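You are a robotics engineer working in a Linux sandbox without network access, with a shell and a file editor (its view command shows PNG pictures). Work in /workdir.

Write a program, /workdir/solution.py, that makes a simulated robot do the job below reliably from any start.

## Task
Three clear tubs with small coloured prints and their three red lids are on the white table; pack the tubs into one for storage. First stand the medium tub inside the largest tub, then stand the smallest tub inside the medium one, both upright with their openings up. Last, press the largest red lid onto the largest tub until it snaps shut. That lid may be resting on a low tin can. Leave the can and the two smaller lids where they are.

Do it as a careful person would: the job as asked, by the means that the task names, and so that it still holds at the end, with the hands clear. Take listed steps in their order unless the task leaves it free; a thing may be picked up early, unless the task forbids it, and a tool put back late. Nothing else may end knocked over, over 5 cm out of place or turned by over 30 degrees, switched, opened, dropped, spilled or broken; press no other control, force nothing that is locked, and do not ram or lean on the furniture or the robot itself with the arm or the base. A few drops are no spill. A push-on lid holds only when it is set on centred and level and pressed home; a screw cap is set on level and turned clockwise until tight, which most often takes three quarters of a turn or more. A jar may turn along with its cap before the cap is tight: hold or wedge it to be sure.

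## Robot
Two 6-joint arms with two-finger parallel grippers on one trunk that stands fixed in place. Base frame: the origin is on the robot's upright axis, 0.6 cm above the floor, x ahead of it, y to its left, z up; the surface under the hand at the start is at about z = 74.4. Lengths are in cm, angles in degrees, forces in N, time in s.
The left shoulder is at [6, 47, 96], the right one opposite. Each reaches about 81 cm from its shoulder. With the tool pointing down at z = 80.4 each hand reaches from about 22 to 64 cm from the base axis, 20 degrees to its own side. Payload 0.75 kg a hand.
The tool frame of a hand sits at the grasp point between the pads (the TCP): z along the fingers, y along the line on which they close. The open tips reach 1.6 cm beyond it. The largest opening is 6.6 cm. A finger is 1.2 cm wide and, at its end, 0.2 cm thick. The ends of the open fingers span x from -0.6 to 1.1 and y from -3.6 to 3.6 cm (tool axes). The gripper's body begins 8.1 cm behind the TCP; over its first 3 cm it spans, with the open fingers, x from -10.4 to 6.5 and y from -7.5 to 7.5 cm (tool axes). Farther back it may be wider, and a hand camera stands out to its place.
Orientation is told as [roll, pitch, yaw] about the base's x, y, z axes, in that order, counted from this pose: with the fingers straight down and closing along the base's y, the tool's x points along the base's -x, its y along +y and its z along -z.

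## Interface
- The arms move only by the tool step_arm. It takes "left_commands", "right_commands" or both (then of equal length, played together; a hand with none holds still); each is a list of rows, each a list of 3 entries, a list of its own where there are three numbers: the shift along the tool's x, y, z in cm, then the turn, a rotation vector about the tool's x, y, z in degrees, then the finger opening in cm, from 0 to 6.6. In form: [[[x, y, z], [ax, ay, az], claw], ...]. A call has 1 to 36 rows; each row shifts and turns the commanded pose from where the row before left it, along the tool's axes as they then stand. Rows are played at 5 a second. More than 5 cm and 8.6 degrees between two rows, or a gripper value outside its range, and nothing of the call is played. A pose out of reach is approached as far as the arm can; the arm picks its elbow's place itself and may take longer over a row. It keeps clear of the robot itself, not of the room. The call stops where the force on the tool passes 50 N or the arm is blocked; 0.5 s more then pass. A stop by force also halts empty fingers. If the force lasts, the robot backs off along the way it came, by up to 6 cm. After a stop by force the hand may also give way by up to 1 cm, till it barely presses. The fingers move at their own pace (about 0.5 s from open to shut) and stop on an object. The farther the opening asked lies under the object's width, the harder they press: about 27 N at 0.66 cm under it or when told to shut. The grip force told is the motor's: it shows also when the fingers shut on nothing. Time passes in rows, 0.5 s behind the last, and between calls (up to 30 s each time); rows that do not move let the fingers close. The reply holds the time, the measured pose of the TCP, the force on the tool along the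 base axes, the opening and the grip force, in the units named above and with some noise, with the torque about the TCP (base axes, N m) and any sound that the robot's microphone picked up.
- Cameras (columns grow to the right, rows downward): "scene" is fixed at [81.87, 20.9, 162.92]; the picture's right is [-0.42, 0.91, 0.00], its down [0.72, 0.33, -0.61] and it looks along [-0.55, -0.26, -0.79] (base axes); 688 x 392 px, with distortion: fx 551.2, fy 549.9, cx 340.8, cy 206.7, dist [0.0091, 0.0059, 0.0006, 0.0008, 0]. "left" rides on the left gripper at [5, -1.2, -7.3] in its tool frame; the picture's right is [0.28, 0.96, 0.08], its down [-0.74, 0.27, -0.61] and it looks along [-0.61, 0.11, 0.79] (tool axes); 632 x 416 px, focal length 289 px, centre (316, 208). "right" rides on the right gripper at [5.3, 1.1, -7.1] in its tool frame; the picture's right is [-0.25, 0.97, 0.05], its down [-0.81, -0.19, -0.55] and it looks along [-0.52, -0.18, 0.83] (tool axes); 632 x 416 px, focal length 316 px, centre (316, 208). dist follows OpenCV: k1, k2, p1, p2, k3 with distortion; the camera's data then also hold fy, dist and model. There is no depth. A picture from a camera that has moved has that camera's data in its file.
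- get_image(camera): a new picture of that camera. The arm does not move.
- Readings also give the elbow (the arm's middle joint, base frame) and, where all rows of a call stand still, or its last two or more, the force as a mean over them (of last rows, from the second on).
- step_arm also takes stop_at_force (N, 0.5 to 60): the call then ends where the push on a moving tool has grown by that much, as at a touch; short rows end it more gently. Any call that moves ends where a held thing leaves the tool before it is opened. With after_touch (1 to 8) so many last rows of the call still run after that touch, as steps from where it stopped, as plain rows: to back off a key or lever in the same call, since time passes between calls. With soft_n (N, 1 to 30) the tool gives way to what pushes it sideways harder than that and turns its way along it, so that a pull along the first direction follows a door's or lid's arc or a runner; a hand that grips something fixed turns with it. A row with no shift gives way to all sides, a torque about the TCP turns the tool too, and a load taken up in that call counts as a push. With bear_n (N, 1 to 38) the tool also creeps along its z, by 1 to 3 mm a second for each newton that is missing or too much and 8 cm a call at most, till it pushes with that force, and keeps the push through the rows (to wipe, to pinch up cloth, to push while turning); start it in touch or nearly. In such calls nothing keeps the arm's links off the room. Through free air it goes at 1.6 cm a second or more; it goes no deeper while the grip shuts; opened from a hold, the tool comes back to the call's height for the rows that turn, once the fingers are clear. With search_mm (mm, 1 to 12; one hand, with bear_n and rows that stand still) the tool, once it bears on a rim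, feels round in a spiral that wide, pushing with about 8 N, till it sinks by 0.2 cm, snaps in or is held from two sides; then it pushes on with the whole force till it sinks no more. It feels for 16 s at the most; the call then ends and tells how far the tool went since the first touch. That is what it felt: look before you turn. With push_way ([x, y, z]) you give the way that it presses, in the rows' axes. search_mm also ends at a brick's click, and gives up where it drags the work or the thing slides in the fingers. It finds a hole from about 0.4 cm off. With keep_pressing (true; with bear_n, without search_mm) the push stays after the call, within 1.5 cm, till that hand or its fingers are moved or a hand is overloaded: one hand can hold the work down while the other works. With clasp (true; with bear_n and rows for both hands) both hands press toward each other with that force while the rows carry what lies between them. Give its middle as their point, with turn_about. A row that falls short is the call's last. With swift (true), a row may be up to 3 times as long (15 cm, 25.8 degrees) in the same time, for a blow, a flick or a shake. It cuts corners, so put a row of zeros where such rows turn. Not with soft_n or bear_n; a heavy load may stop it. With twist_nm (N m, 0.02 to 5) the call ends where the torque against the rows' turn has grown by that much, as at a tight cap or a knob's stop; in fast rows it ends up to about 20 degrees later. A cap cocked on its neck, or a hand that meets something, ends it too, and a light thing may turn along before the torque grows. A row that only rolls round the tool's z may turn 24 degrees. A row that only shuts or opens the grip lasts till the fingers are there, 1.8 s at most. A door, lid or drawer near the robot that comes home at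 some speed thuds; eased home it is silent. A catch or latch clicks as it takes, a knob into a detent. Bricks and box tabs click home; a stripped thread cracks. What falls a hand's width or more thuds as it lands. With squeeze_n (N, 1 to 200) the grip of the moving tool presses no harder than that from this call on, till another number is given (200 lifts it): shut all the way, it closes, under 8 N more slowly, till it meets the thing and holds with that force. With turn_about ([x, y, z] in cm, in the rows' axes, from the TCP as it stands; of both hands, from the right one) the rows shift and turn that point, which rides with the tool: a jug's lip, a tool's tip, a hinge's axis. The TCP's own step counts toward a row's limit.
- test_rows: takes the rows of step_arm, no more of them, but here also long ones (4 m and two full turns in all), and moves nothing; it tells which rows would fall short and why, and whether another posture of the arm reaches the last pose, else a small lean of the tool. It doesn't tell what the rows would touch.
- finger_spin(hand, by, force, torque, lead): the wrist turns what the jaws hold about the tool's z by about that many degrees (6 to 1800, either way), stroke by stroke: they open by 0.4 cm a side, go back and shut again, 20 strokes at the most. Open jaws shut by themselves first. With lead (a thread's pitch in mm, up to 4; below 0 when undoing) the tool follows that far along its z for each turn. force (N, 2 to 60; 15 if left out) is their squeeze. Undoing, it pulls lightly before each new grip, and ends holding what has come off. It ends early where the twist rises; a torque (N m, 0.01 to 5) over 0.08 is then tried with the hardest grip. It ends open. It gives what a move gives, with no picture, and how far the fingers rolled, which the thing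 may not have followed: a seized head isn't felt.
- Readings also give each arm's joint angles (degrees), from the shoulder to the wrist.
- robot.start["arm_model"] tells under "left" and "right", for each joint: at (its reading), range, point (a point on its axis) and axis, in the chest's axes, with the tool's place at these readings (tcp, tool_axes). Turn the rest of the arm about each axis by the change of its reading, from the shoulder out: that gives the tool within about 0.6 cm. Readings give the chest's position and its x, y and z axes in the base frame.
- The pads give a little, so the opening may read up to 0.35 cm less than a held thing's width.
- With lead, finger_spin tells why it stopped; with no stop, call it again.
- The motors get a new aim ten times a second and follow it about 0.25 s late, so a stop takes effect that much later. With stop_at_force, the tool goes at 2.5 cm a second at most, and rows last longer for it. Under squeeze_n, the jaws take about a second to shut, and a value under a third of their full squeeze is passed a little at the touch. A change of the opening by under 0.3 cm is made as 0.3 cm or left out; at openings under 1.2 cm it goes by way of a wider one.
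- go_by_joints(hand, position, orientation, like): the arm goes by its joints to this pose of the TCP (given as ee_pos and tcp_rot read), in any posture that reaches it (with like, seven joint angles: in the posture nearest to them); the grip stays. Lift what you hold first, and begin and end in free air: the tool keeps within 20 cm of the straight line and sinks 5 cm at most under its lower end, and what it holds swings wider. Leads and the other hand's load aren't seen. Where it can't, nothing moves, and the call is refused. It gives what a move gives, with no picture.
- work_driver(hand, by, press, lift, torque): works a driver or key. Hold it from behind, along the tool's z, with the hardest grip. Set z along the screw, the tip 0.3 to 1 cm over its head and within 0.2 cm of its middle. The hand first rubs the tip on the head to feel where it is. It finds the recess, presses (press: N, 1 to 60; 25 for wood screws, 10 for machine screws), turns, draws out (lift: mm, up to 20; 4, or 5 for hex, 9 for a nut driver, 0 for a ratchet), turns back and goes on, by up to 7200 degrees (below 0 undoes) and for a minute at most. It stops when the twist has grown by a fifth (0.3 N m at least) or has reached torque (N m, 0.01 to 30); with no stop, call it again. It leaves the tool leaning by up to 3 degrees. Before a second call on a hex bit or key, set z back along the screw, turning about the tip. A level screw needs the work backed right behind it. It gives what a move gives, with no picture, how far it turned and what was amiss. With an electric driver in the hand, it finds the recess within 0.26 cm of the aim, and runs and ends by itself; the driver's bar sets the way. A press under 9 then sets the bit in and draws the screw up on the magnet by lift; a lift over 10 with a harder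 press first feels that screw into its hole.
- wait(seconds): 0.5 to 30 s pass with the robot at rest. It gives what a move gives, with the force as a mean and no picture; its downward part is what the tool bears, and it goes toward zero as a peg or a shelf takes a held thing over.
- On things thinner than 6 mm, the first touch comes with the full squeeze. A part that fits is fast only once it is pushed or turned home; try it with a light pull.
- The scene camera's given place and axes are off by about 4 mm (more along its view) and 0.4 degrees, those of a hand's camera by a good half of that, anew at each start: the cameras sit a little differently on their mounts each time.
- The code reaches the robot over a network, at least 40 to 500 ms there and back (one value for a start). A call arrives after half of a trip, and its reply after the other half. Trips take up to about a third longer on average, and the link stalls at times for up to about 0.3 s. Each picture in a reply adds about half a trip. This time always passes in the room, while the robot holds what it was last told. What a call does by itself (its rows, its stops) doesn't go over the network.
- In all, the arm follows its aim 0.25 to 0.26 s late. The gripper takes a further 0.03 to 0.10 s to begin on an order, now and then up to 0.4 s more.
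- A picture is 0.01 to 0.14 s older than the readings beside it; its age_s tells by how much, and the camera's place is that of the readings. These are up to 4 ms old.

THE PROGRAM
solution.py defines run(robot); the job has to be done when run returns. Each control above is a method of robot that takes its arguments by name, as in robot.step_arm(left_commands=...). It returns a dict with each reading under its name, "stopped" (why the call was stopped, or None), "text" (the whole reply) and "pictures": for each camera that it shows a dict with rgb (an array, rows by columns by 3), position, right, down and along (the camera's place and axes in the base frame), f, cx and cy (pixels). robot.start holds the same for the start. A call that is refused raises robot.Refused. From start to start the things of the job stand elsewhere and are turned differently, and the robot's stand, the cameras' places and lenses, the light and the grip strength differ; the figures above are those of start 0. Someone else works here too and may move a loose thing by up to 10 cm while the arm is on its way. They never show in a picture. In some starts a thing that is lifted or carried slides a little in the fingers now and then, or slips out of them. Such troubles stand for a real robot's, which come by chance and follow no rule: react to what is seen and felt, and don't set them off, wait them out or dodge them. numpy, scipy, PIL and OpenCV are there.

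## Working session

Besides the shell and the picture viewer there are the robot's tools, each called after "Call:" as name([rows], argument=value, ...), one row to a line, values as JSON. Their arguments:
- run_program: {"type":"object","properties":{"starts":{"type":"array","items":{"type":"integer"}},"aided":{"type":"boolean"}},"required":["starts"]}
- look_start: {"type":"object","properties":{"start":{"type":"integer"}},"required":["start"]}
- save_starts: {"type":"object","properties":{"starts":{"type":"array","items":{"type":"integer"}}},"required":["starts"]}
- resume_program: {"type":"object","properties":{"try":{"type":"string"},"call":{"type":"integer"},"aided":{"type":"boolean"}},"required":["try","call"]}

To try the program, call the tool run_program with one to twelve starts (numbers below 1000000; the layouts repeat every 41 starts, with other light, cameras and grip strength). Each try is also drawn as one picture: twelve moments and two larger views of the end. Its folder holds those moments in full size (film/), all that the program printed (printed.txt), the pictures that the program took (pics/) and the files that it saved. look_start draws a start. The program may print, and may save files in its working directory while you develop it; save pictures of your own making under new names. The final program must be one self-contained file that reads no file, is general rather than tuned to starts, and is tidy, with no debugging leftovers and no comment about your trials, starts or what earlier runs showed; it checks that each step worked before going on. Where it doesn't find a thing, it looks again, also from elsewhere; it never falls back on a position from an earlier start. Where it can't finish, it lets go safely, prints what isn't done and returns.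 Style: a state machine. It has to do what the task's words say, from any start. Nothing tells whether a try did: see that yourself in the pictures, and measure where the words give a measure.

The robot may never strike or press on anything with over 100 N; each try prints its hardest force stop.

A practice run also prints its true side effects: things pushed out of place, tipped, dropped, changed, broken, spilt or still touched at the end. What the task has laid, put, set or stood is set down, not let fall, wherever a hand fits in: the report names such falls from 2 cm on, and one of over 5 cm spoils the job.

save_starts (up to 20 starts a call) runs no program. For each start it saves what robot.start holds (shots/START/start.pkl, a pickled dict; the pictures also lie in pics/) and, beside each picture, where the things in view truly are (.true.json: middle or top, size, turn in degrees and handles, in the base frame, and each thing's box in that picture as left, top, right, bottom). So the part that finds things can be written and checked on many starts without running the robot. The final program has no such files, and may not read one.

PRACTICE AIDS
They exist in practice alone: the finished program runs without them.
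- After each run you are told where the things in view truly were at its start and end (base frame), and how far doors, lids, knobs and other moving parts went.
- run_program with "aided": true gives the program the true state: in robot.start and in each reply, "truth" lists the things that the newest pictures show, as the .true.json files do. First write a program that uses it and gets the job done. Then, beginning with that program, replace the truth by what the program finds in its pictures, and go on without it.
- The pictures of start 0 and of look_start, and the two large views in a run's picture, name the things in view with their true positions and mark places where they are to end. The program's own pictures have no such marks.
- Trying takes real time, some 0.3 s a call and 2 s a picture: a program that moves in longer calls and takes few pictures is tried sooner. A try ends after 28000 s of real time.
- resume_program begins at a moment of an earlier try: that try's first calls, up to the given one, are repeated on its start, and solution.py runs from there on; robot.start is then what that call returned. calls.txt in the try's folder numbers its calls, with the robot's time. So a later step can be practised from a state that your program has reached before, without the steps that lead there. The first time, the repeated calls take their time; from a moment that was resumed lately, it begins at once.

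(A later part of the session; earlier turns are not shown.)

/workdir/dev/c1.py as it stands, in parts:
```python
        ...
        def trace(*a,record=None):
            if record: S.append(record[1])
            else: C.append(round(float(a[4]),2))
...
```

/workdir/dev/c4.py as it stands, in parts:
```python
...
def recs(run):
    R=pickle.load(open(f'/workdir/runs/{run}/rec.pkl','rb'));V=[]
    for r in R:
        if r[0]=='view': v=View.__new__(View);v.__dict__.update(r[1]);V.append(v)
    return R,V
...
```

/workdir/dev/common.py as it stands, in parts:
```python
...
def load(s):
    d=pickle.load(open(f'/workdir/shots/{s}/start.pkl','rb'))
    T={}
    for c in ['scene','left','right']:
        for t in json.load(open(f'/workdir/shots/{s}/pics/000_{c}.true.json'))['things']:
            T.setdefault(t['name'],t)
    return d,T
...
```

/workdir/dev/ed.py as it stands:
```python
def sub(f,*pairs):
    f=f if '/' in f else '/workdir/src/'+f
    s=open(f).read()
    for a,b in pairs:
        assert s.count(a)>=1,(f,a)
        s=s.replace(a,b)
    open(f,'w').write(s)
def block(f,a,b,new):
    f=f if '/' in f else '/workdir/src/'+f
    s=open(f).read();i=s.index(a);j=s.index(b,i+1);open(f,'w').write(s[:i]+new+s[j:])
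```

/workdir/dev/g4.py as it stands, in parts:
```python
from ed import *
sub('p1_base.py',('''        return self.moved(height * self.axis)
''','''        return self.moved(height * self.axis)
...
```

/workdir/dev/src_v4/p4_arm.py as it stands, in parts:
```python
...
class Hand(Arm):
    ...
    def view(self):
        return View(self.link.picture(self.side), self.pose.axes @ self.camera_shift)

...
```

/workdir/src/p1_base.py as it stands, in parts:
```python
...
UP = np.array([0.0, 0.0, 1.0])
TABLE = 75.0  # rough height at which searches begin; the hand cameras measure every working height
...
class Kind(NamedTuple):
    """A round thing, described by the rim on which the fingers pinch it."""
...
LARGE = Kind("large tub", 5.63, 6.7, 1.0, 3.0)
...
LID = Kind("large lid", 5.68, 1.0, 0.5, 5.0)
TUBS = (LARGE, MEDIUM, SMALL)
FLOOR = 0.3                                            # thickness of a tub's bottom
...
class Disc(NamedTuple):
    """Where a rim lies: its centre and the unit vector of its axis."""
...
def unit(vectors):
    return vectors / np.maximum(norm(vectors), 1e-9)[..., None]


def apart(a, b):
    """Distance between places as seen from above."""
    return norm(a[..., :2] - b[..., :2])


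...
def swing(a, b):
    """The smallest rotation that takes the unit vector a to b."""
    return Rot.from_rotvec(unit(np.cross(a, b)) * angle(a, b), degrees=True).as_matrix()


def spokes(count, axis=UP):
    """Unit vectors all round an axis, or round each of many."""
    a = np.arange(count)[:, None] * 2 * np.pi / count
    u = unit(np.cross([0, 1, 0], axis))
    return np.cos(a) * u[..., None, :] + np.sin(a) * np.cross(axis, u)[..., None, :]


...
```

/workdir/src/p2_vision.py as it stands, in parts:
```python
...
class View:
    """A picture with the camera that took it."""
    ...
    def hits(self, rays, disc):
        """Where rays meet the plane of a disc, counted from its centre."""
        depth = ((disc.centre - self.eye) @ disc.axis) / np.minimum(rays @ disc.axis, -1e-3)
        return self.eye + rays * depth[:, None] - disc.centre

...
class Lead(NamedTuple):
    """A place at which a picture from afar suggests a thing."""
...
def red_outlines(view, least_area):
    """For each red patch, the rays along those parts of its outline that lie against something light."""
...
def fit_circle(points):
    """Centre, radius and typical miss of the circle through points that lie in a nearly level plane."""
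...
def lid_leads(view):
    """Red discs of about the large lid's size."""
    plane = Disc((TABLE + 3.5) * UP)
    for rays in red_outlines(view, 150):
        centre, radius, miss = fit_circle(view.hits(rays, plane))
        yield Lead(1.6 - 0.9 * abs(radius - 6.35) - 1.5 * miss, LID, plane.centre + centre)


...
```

View /workdir/dev/t.png

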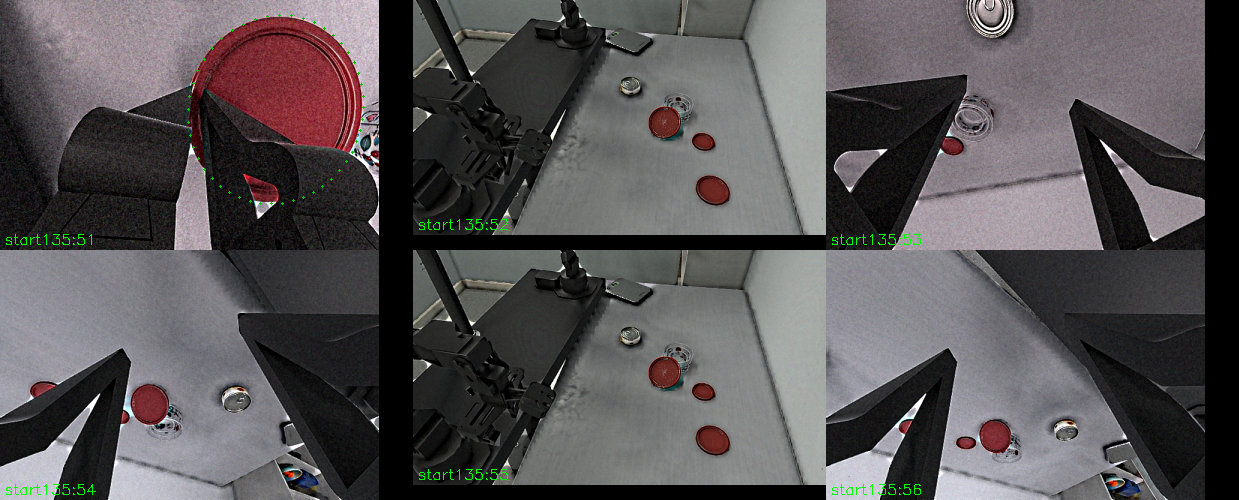

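```bash
cd /workdir; sed -n '258,356p' src/p2_vision.py; cat src/p3_room.py; cd dev; python3 c4.py 0.7 3 038_start139:32,40 038_start132:61-63; ls *.py | tr '\n' ' '; cat common.py
```

```text
def convex(mask):
    """The mask with each patch filled out to its convex hull."""
    filled = np.zeros_like(mask)
    for contour in cv2.findContours(mask, cv2.RETR_EXTERNAL, cv2.CHAIN_APPROX_SIMPLE)[0]:
        cv2.fillConvexPoly(filled, cv2.convexHull(contour), 1)
    return filled


def red_outlines(view, least_area):
    """For each red patch, the rays along those parts of its outline that lie against something light."""
    redness, red = redness_of(view)
    green = blur(view.rgb[..., 1], 1.0)
    steps = span(4, 0.25) - 0.5
    for contour in cv2.findContours(convex(red), cv2.RETR_EXTERNAL, cv2.CHAIN_APPROX_NONE)[0]:
        if cv2.contourArea(contour) < least_area:
            continue
        line = ndi.gaussian_filter1d(contour[:, 0].astype(float), 2, axis=0, mode="wrap")
        out = across(np.roll(line, -2, 0) - np.roll(line, 2, 0))
        out *= np.sign(((line - line.mean(0)) * out).sum())
        profile = sample(redness, line[:, None] + steps[:, None] * out[:, None])
        fall = profile[:, 0] - profile[:, -1]
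        offset = steps[0] + 0.25 * ((profile - profile[:, -1:]).sum(1) / np.maximum(fall, 1) - 0.5)
        good = (sample(green, line + 5 * out) > 0.45 * np.percentile(green, 90)) & (abs(offset) < 3) & (fall > 12)
        if good.sum() > 20:
            yield view.rays((line + offset[:, None] * out)[good])


def fit_circle(points):
    """Centre, radius and typical miss of the circle through points that lie in a nearly level plane."""
    weights = np.ones(len(points))
    for _ in range(6):
        terms = np.c_[2 * points[:, :2], np.ones(len(points))]
        x, y, rest = np.linalg.lstsq(terms * weights[:, None], norm(points[:, :2]) ** 2 * weights, rcond=None)[0]
        centre, radius = np.array([x, y, 0]), np.sqrt(max(rest + x * x + y * y, 1e-6))
        misses = abs(apart(points, centre) - radius)
        weights = 1 / (1 + (misses / (2 * np.median(misses) + 0.03)) ** 2)
    return centre, radius, np.median(misses)


def lid_leads(view):
    """Red discs of about the large lid's size."""
    plane = Disc((TABLE + 3.5) * UP)
    for rays in red_outlines(view, 150):
        centre, radius, miss = fit_circle(view.hits(rays, plane))
        yield Lead(1.6 - 0.9 * abs(radius - 6.35) - 1.5 * miss, LID, plane.centre + centre)


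def tub_leads(view, table=None):
    """Places where a ring of small dark prints lies under a thin bright rim, on a plain light ground."""
    smooth, ground = blur(view.rgb, 0.9), cv2.medianBlur(view.rgb, 15).astype(np.float32)
    white = np.median(ground[ground.mean(2) >= np.percentile(ground.mean(2), 60)], 0)
    tone = (ground / white).mean(2)
    plain = ((tone > 0.42) & (np.ptp(ground / white, axis=2) < 0.2 * tone)).astype(np.float32)
    dip = (1 - smooth / (ground + 1)).max(2)
    _, labels, boxes, _ = cv2.connectedComponentsWithStats(((dip > 0.1) | (plain == 0)).astype(np.uint8))
    bulky = boxes[:, 2:4].max(1) > 28
    bulky[labels[(smooth / white).max(2) < 0.42]] = True
    bulky[0] = False
    prints = np.clip((dip - 0.035) / 0.12, 0, 1) * ~grow(bulky[labels], 7)
    smear = blur(prints, 1.0)
    grey = blur(np.log(view.rgb.mean(2) + 20), 0.6)
    beside = np.maximum(grey, np.log(blur(cv2.medianBlur(view.rgb, 9).mean(2), 1.0) + 20) - 0.02)
    grain = max(np.median(abs(grey - blur(grey, 2))[plain > 0]), 1e-3)
    feet = lattice(np.arange(-25.0, 90), np.arange(-130.0, 130), [TABLE])
    feet = feet[apart(feet, view.eye) < 1.7 * (view.eye[2] - TABLE), None]
    area = grow(plain, 15) & (table is None or grow(table.outline, 41))
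    feet = feet[view.read(area.astype(np.float32), feet + 2 * UP)[:, 0] > 0]
    if not len(feet):
        return
    ring, nudges = spokes(32), lattice(span(0.4, 0.2), span(0.4, 0.2), [0])
    behind = np.clip(0.5 + 2.5 * ((feet - view.eye) / abs(feet - view.eye)[..., 2:])[:, 0] @ ring.T, 0, 1)

    def all_round(values):
        return np.sqrt(values.reshape(len(values), 4, -1).mean(2)).mean(1)

    for kind in TUBS:
        radius, rise = kind.radius, kind.height * UP
        on_wall = all_round(np.mean([view.read(smear, feet + ring * radius * (0.895 + 0.08 * t) + rise * t)
                                     for t in (0.4, 0.6)], 0))
        around = view.project(feet + ring * (radius + 1.27) + rise * behind[..., None])
        off_wall = all_round(sample(smear, around))
        best = np.argsort(0.7 * off_wall - on_wall)[:800]
        inside = view.project(feet[best] + ring * radius * 0.6 + rise / 2)
        tint = np.log((np.median(sample(smooth, around[best]), 1) + 10) / (np.median(sample(smooth, inside), 1) + 10))
        centres = feet[best] + nudges + rise
        rim = view.project(centres[:, :, None] + spokes(64) * (radius + 0.07))
        out = 2 * across(np.roll(rim, 1, 2) - np.roll(rim, -1, 2))
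        a, b = (sample(grey, rim) - sample(beside, rim + side * out) for side in (1, -1))
        crest = (np.tanh((a + b - 0.5 * abs(a - b)) / (8 * grain)) * sample(plain, rim) * (abs(a - b) < 0.25)).mean(2)
        pick = np.arange(len(best)), crest.argmax(1)
        scores = (crest[pick] - 0.39 * np.median(crest, 1) + on_wall[best] - 0.84 * off_wall[best]
                  - 0.12 * np.sqrt(sample(prints, rim[pick]).mean(1)) + 0.3 * sample(plain, inside).mean(1)
                  - 0.37 * np.minimum(abs(tint.mean(1)), 0.3) - np.minimum(np.ptp(tint, axis=1), 0.1))
        for _ in range(6):
            centre = centres[pick][scores.argmax()]
            yield Lead(scores.max(), kind, centre)
            scores[apart(centres[pick], centre) < 4] = -9


# ------------------------------------------------------------------------------------------------
# The room
# ------------------------------------------------------------------------------------------------

class Ground(NamedTuple):
    """Masks of a picture: the table's outline, what is low or bare, and what is too dark to tell."""
    outline: np.ndarray
    low: np.ndarray
    dark: np.ndarray


def find_ground(view):
    """Grow the table from around the red lids over everything that is smooth and light; None without a lid."""
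    image = blur(view.rgb, 1.5) + 8
    light = np.log(image.mean(2))
    tint = np.dstack([np.log(image[..., 2] / image[..., :2].mean(2)), np.log(image[..., 0] / image[..., 1])])
    red = cv2.morphologyEx(convex(redness_of(view)[1]), cv2.MORPH_OPEN, np.ones((9, 9)))
    bright = light > np.percentile(light, 85) - 0.8
    edges = ((ndi.gaussian_gradient_magnitude(light, 1.0) > 0.02)
             | (ndi.gaussian_gradient_magnitude(tint[..., 0], 2.0) > 0.005))
    labels, count = ndi.label(~grow(edges | ~bright, 5))
    votes = np.bincount(labels[grow(red, 61) & ~grow(red, 21)], minlength=count + 1)
    votes[0] = 0
    if votes.max() < 100:
        return None
    colour = np.median(tint[labels == votes.argmax()], 0)
    table = np.isin(labels, [i for i in np.flatnonzero(votes > 0.15 * votes.max())
                             if norm(np.median(tint[labels == i], 0) - colour) < 0.025])
    weight = blur(table, 20)[..., None] + 1e-3
    expected = (blur(tint * table[..., None], 20) + 1e-3 * colour) / weight
    unlike = norm(blur(tint - expected, 1.0))
    outline = np.zeros(light.shape, np.uint8)
    cv2.fillConvexPoly(outline, cv2.convexHull(cv2.findNonZero(grow(table, 9).astype(np.uint8))), 1)
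    dark = grow(~grow(bright | (unlike > 0.25), 5), 11)
    foreign = grow(~grow((unlike < 0.028) | table | dark | grow(red, 15), 7), 7)
    foreign = ~grow(~grow(foreign, 15), 15) & ~table
    return Ground(outline > 0, ~foreign & ~dark, dark)


class Room:
    """What the arms have to keep clear of: the robot's own platform, and whatever stands tall on the table."""
    CELL = 1.5
    CORNER = np.array([-30.0, -141.0, TABLE])
    SHAPE = (92, 189, 32)
    PLATFORM = np.array([[-25.0, -61.0, 70.0], [17.5, 60.5, 83.5]])

    def __init__(self):
        self.cells = self.CORNER + self.CELL * np.moveaxis(np.indices(self.SHAPE), 0, -1)
        self.bare = np.zeros(self.SHAPE[:2], bool)
        self.covered = np.zeros(self.SHAPE[:2], bool)
        self.possible = self.cells[..., 2] <= TABLE + TALL
        self.to_solid = self.to_unseen = np.full(self.SHAPE, 99.0)

    def carve(self, view, ground):
        """Things stand on the table, so a column is empty from the lowest cell up that shows bare table."""
        outline, low, dark = (view.read(mask.astype(np.float32), self.cells) > 0.5 for mask in ground)
        empty = np.logical_or.accumulate(outline & low, axis=2)
        self.possible &= ~empty
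        self.bare |= empty[..., 0]
        self.covered |= (outline & ~low & ~dark)[..., 0]

    def measure(self, places):
        """Work out the distances to what is tall, which the things of the job are not."""
        tall = self.possible & self.possible[..., 6:7]
        for kind, disc in places.items():
            tall &= apart(self.cells, disc.centre) > kind.radius + 2
        self.to_solid, self.to_unseen = (
            ndi.distance_transform_edt(~cells, self.CELL) if cells.any() else np.full(self.SHAPE, 99.0)
            for cells in (tall & self.covered[..., None], tall))

    def look_up(self, field, points):
        index = np.moveaxis((points - self.CORNER) / self.CELL, -1, 0)
        return ndi.map_coordinates(field, index[:field.ndim], order=1, mode="nearest")

    def to_platform(self, points):
        return norm(points - np.clip(points, *self.PLATFORM))

    def crowding(self, points, radii):
        """A cost that grows as a set of balls (last axis) nears anything tall, unseen or of the robot."""
        solid, unseen, platform = ((distance - radii).min(-1) for distance in (
            self.look_up(self.to_solid, points), self.look_up(self.to_unseen, points), self.to_platform(points)))
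        return (shortfall(solid, 8, 3) + 0.5 * np.minimum(shortfall(unseen, 3, 5), 1.5)
                + shortfall(platform, 4, 2) + np.where(platform < 0.5, np.inf, 0))

    def free_spots(self, radius, taken):
        """Places on the bare table with room for a thing of this radius."""
        spots = self.cells[::2, ::2, 0].reshape(-1, 3)
        good = self.look_up(ndi.distance_transform_edt(self.bare, self.CELL), spots) > radius + 3
        for centre in taken:
            good &= apart(spots, centre) > radius + 11
        return spots[good]


def shortfall(value, wanted, scale):
    """A cost of zero from the wanted value up, and of one at a scale below it."""
    return (np.maximum(wanted - value, 0) / scale) ** 2


a1.py a10.py a11.py a12.py a2.py a3.py a4.py a5.py a6.py a7.py a8.py a9.py b1.py b2.py b3.py b4.py b5.py b6.py b7.py c1.py c2.py c3.py c4.py c5.py common.py e.py e1.py e2.py e3.py e4.py ed.py f1.py f2.py f3.py f4.py f5.py f6.py f7.py f8.py final.py g1.py g2.py g3.py g4.py gr.py gw.py h1.py h2.py hl.py hl2.py hl3.py hl4.py kin.py lay.py ld.py lib0.py lib1.py mv.py ns.py r1.py sheet.py sm.py vis0.py vis1.py x1.py yw.py import pickle, json, glob, os, numpy as np, cv2
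def load(s):
    d=pickle.load(open(f'/workdir/shots/{s}/start.pkl','rb'))
    T={}
    for c in ['scene','left','right']:
        for t in json.load(open(f'/workdir/shots/{s}/pics/000_{c}.true.json'))['things']:
            T.setdefault(t['name'],t)
    return d,T
def save(p,rgb): cv2.imwrite(p,np.ascontiguousarray(rgb[...,::-1]) if rgb.ndim==3 else rgb)
def grid(ims,n):
    h=max(i.shape[0] for i in ims); w=max(i.shape[1] for i in ims)
    r=(len(ims)+n-1)//n
    G=np.zeros((r*h,n*w,3),np.uint8)
    for k,i in enumerate(ims):
        if i.ndim==2: i=np.dstack([i]*3)
        G[k//n*h:k//n*h+i.shape[0],k%n*w:k%n*w+i.shape[1]]=i
    return G
```

View /workdir/dev/t.png

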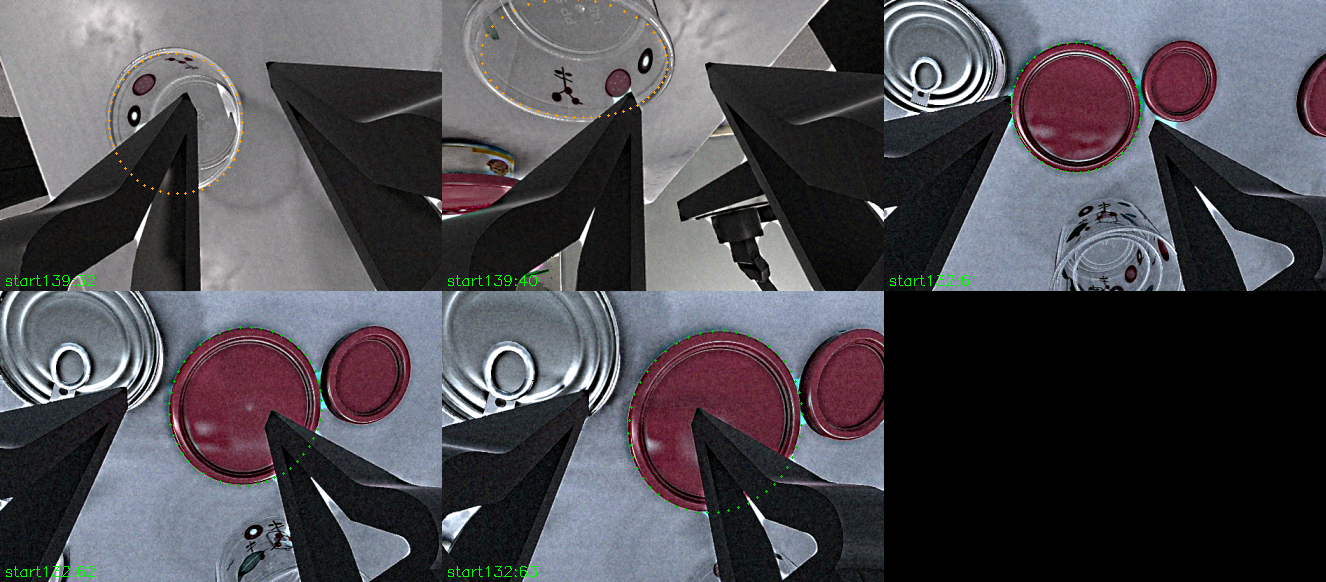

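```bash
cd /workdir; cat > dev/e.py <<'EOF'
from ed import *
block('p2_vision.py','def lid_leads','def tub_leads','''def lid_leads(view):
    """Red discs of about the large lid's size, lying level or leaning on something."""
    level = Disc((TABLE + 3.5) * UP)
    slants = [unit(UP + slope * way) for slope in (0.3, 0.5, 0.7, 0.95, 1.3) for way in spokes(16)]
    for rays in red_outlines(view, 150):
        centre, radius, miss = fit_circle(view.hits(rays, level))
        centre += level.centre
        yield Lead(1.6 - 0.9 * abs(radius - 6.35) - 1.5 * miss, LID, centre)
        circles = [fit_circle(view.hits(rays, Disc(centre, axis)) @ swing(UP, axis)) for axis in slants]
        yield Lead(max(1.3 - 0.9 * abs(radius - 6.25) - 5 * miss for _, radius, miss in circles), LID, centre)


''')
sub('p1_base.py',('TUBS = (LARGE', 'CAN = Kind("can", 4.0, 3.8, 0.0, 0.0)\nTUBS = (LARGE'))
EOF
cd dev; python3 e.py; cat > ll.py <<'EOF'
from c4 import *
def show(tag,v,t):
    L=list(lid_leads(v))
    for a,b in zip(L[::2],L[1::2]):
        e=apart(a.centre,np.array(t['centre'])) if t else 99
        if b.score>0.6 and b.score>a.score or a.score>.7 and e>5: print(tag,a.centre[:2].round(),'level %.2f lean %.2f err %.0f'%(a.score,b.score,e),t and t['tilt'])
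if sys.argv[1]=='s':
    for s in range(120):
        d,T=load(s); t=T.get('large lid') or load(s%41)[1].get('large lid')
        show(s,View(d['pictures']['scene']),t)
else:
    R,V=recs('038_start135')
    for n in range(52,98): show(n,V[n],dict(centre=[57.3,4.5,79],tilt=36))
EOF
(python3 ll.py s > a.txt 2>&1 & python3 ll.py r > b.txt 2>&1; wait; cat a.txt; echo; cat b.txt); python3 - <<'EOF'
import glob,re,collections
import numpy as np
S=collections.defaultdict(list)
for d in glob.glob('/workdir/runs/0[23][8972]_start*'):
    if d[14:17] not in ('028','029','032','037','038'): continue
    for l in open(d+'/trace.txt'):
        if l.startswith('STATE'): st=l.split()[1];i=0
        if l.startswith('   found'): f=float(l.split()[1])
        if l.startswith('  saw'): S[st,i].append(f);i+=1
for k,v in sorted(S.items()): print(k,len(v),np.sort(v)[:8])
EOF
```

```text
0 [ 68. -13.] level -0.78 lean 1.13 err 47 0
4 [79. 36.] level 0.38 lean 0.84 err 56 0
7 [ 60. -73.] level 1.40 lean 1.02 err 99 None
8 [58. 96.] level 1.13 lean 0.45 err 67 0
9 [58. 81.] level 1.36 lean -0.79 err 99 None
10 [ 62. -15.] level 0.18 lean 1.11 err 40 0
13 [ 68. -30.] level 0.19 lean 1.19 err 66 0
13 [ 65. -13.] level -0.75 lean 0.96 err 49 0
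16 [ 81. -24.] level 0.36 lean 0.90 err 44 0
18 [ 66. -24.] level 0.31 lean 0.75 err 62 0
21 [ 59. -19.] level 0.26 lean 0.74 err 49 0
22 [ 66. -16.] level 0.29 lean 0.95 err 48 0
26 [ 70. -18.] level 0.24 lean 1.23 err 58 0
32 [26. 96.] level 1.43 lean 1.00 err 99 None
38 [ 61. -15.] level -0.76 lean 1.08 err 30 0
39 [56. 28.] level 1.41 lean 1.02 err 99 None
44 [ 61. -13.] level 0.31 lean 1.20 err 50 0
44 [58.  3.] level -0.81 lean 1.01 err 35 0
48 [ 60. -75.] level 1.41 lean 0.83 err 99 None
49 [ 55. -21.] level 0.29 lean 1.07 err 51 0
50 [57. 80.] level 1.43 lean 1.12 err 99 None
52 [ 62. -28.] level 0.23 lean 0.96 err 40 0
71 [ 60. -18.] level -0.72 lean 0.66 err 42 0
71 [ 69. 103.] level 0.63 lean 0.64 err 80 0
89 [ 61. -74.] level 1.39 lean 1.07 err 99 None
91 [57. 84.] level 0.99 lean -2.31 err 99 None
95 [ 63. -34.] level 0.94 lean 0.30 err 66 0
101 [ 72. -19.] level 0.39 lean 1.03 err 39 0
108 [ 70. -18.] level 0.29 lean 1.01 err 58 0
113 [ 65. -28.] level 0.38 lean 0.64 err 62 0
115 [61.  3.] level -1.28 lean 0.99 err 34 0
118 [64. -1.] level -0.80 lean 0.97 err 25 0
119 [61. -8.] level -0.75 lean 0.79 err 34 0

52 [57.  6.] level -0.70 lean 0.96 err 2 36
54 [71.  0.] level -0.07 lean 0.77 err 14 36
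54 [60.  6.] level -1.54 lean 0.91 err 3 36
54 [ 74. -17.] level 0.90 lean 0.82 err 27 36
55 [57.  6.] level -0.71 lean 0.98 err 2 36
56 [61.  7.] level -3.57 lean 0.84 err 5 36
56 [ 74. -18.] level 1.06 lean 0.10 err 28 36
57 [57.  6.] level -0.71 lean 0.96 err 2 36
58 [61.  7.] level -3.56 lean 0.78 err 5 36
58 [ 74. -18.] level 0.96 lean 0.25 err 28 36
59 [53. 12.] level -6.87 lean 1.01 err 9 36
61 [71. -1.] level 0.87 lean 0.99 err 15 36
61 [60.  6.] level -1.53 lean 0.96 err 3 36
61 [ 74. -17.] level 0.84 lean 0.70 err 27 36
62 [57.  6.] level -0.71 lean 0.96 err 2 36
63 [61.  7.] level -3.57 lean 0.82 err 5 36
63 [ 74. -18.] level 0.97 lean 0.14 err 28 36
65 [60.  6.] level -1.47 lean 0.94 err 3 36
65 [ 74. -17.] level 0.74 lean 0.88 err 27 36
66 [ 78. -20.] level 0.70 lean -2.61 err 32 36
67 [57.  6.] level -0.71 lean 0.97 err 2 36
68 [ 78. -20.] level 0.90 lean -2.48 err 32 36
70 [60.  6.] level -1.51 lean 0.89 err 3 36
70 [ 74. -17.] level 0.85 lean 0.69 err 27 36
72 [ 58. 115.] level 0.86 lean 0.88 err 111 36
73 [57.  6.] level -0.71 lean 0.98 err 2 36
74 [ 58. 115.] level 0.81 lean 0.76 err 111 36
79 [ 78. -20.] level 0.82 lean -2.68 err 32 36
82 [60.  6.] level -1.52 lean 0.96 err 3 36
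82 [ 74. -17.] level 0.83 lean 0.68 err 27 36
86 [61.  7.] level -3.50 lean 0.84 err 5 36
86 [ 74. -18.] level 0.89 lean 0.34 err 28 36
89 [52. 13.] level -7.51 lean 1.12 err 10 36
91 [ 75. -22.] level 0.17 lean 1.24 err 32 36
('approach', 0) 261 [0.44 0.55 0.55 0.62 0.63 0.67 0.69 0.7 ]
('approach', 1) 238 [0.56 0.6  0.62 0.74 0.77 0.77 0.78 0.78]
('approach', 2) 222 [0.52 0.53 0.55 0.56 0.59 0.64 0.65 0.66]
('carry', 0) 185 [0.53 0.61 0.62 0.65 0.67 0.67 0.68 0.68]
('inspect', 0) 120 [0.55 0.78 0.78 0.81 0.82 0.82 0.84 0.87]
('press', 0) 75 [0.87 0.88 0.88 0.9  0.92 0.93 0.94 0.94]
('press', 1) 74 [0.88 0.88 0.9  0.93 0.93 0.94 0.95 0.95]
('scout', 0) 245 [0.54 0.56 0.56 0.58 0.58 0.61 0.63 0.66]
('scout', 1) 244 [0.52 0.53 0.54 0.57 0.57 0.58 0.6  0.63]
('scout', 2) 244 [0.54 0.59 0.62 0.63 0.67 0.67 0.68 0.68]
('scout', 3) 242 [0.59 0.59 0.66 0.68 0.7  0.7  0.71 0.72]
```

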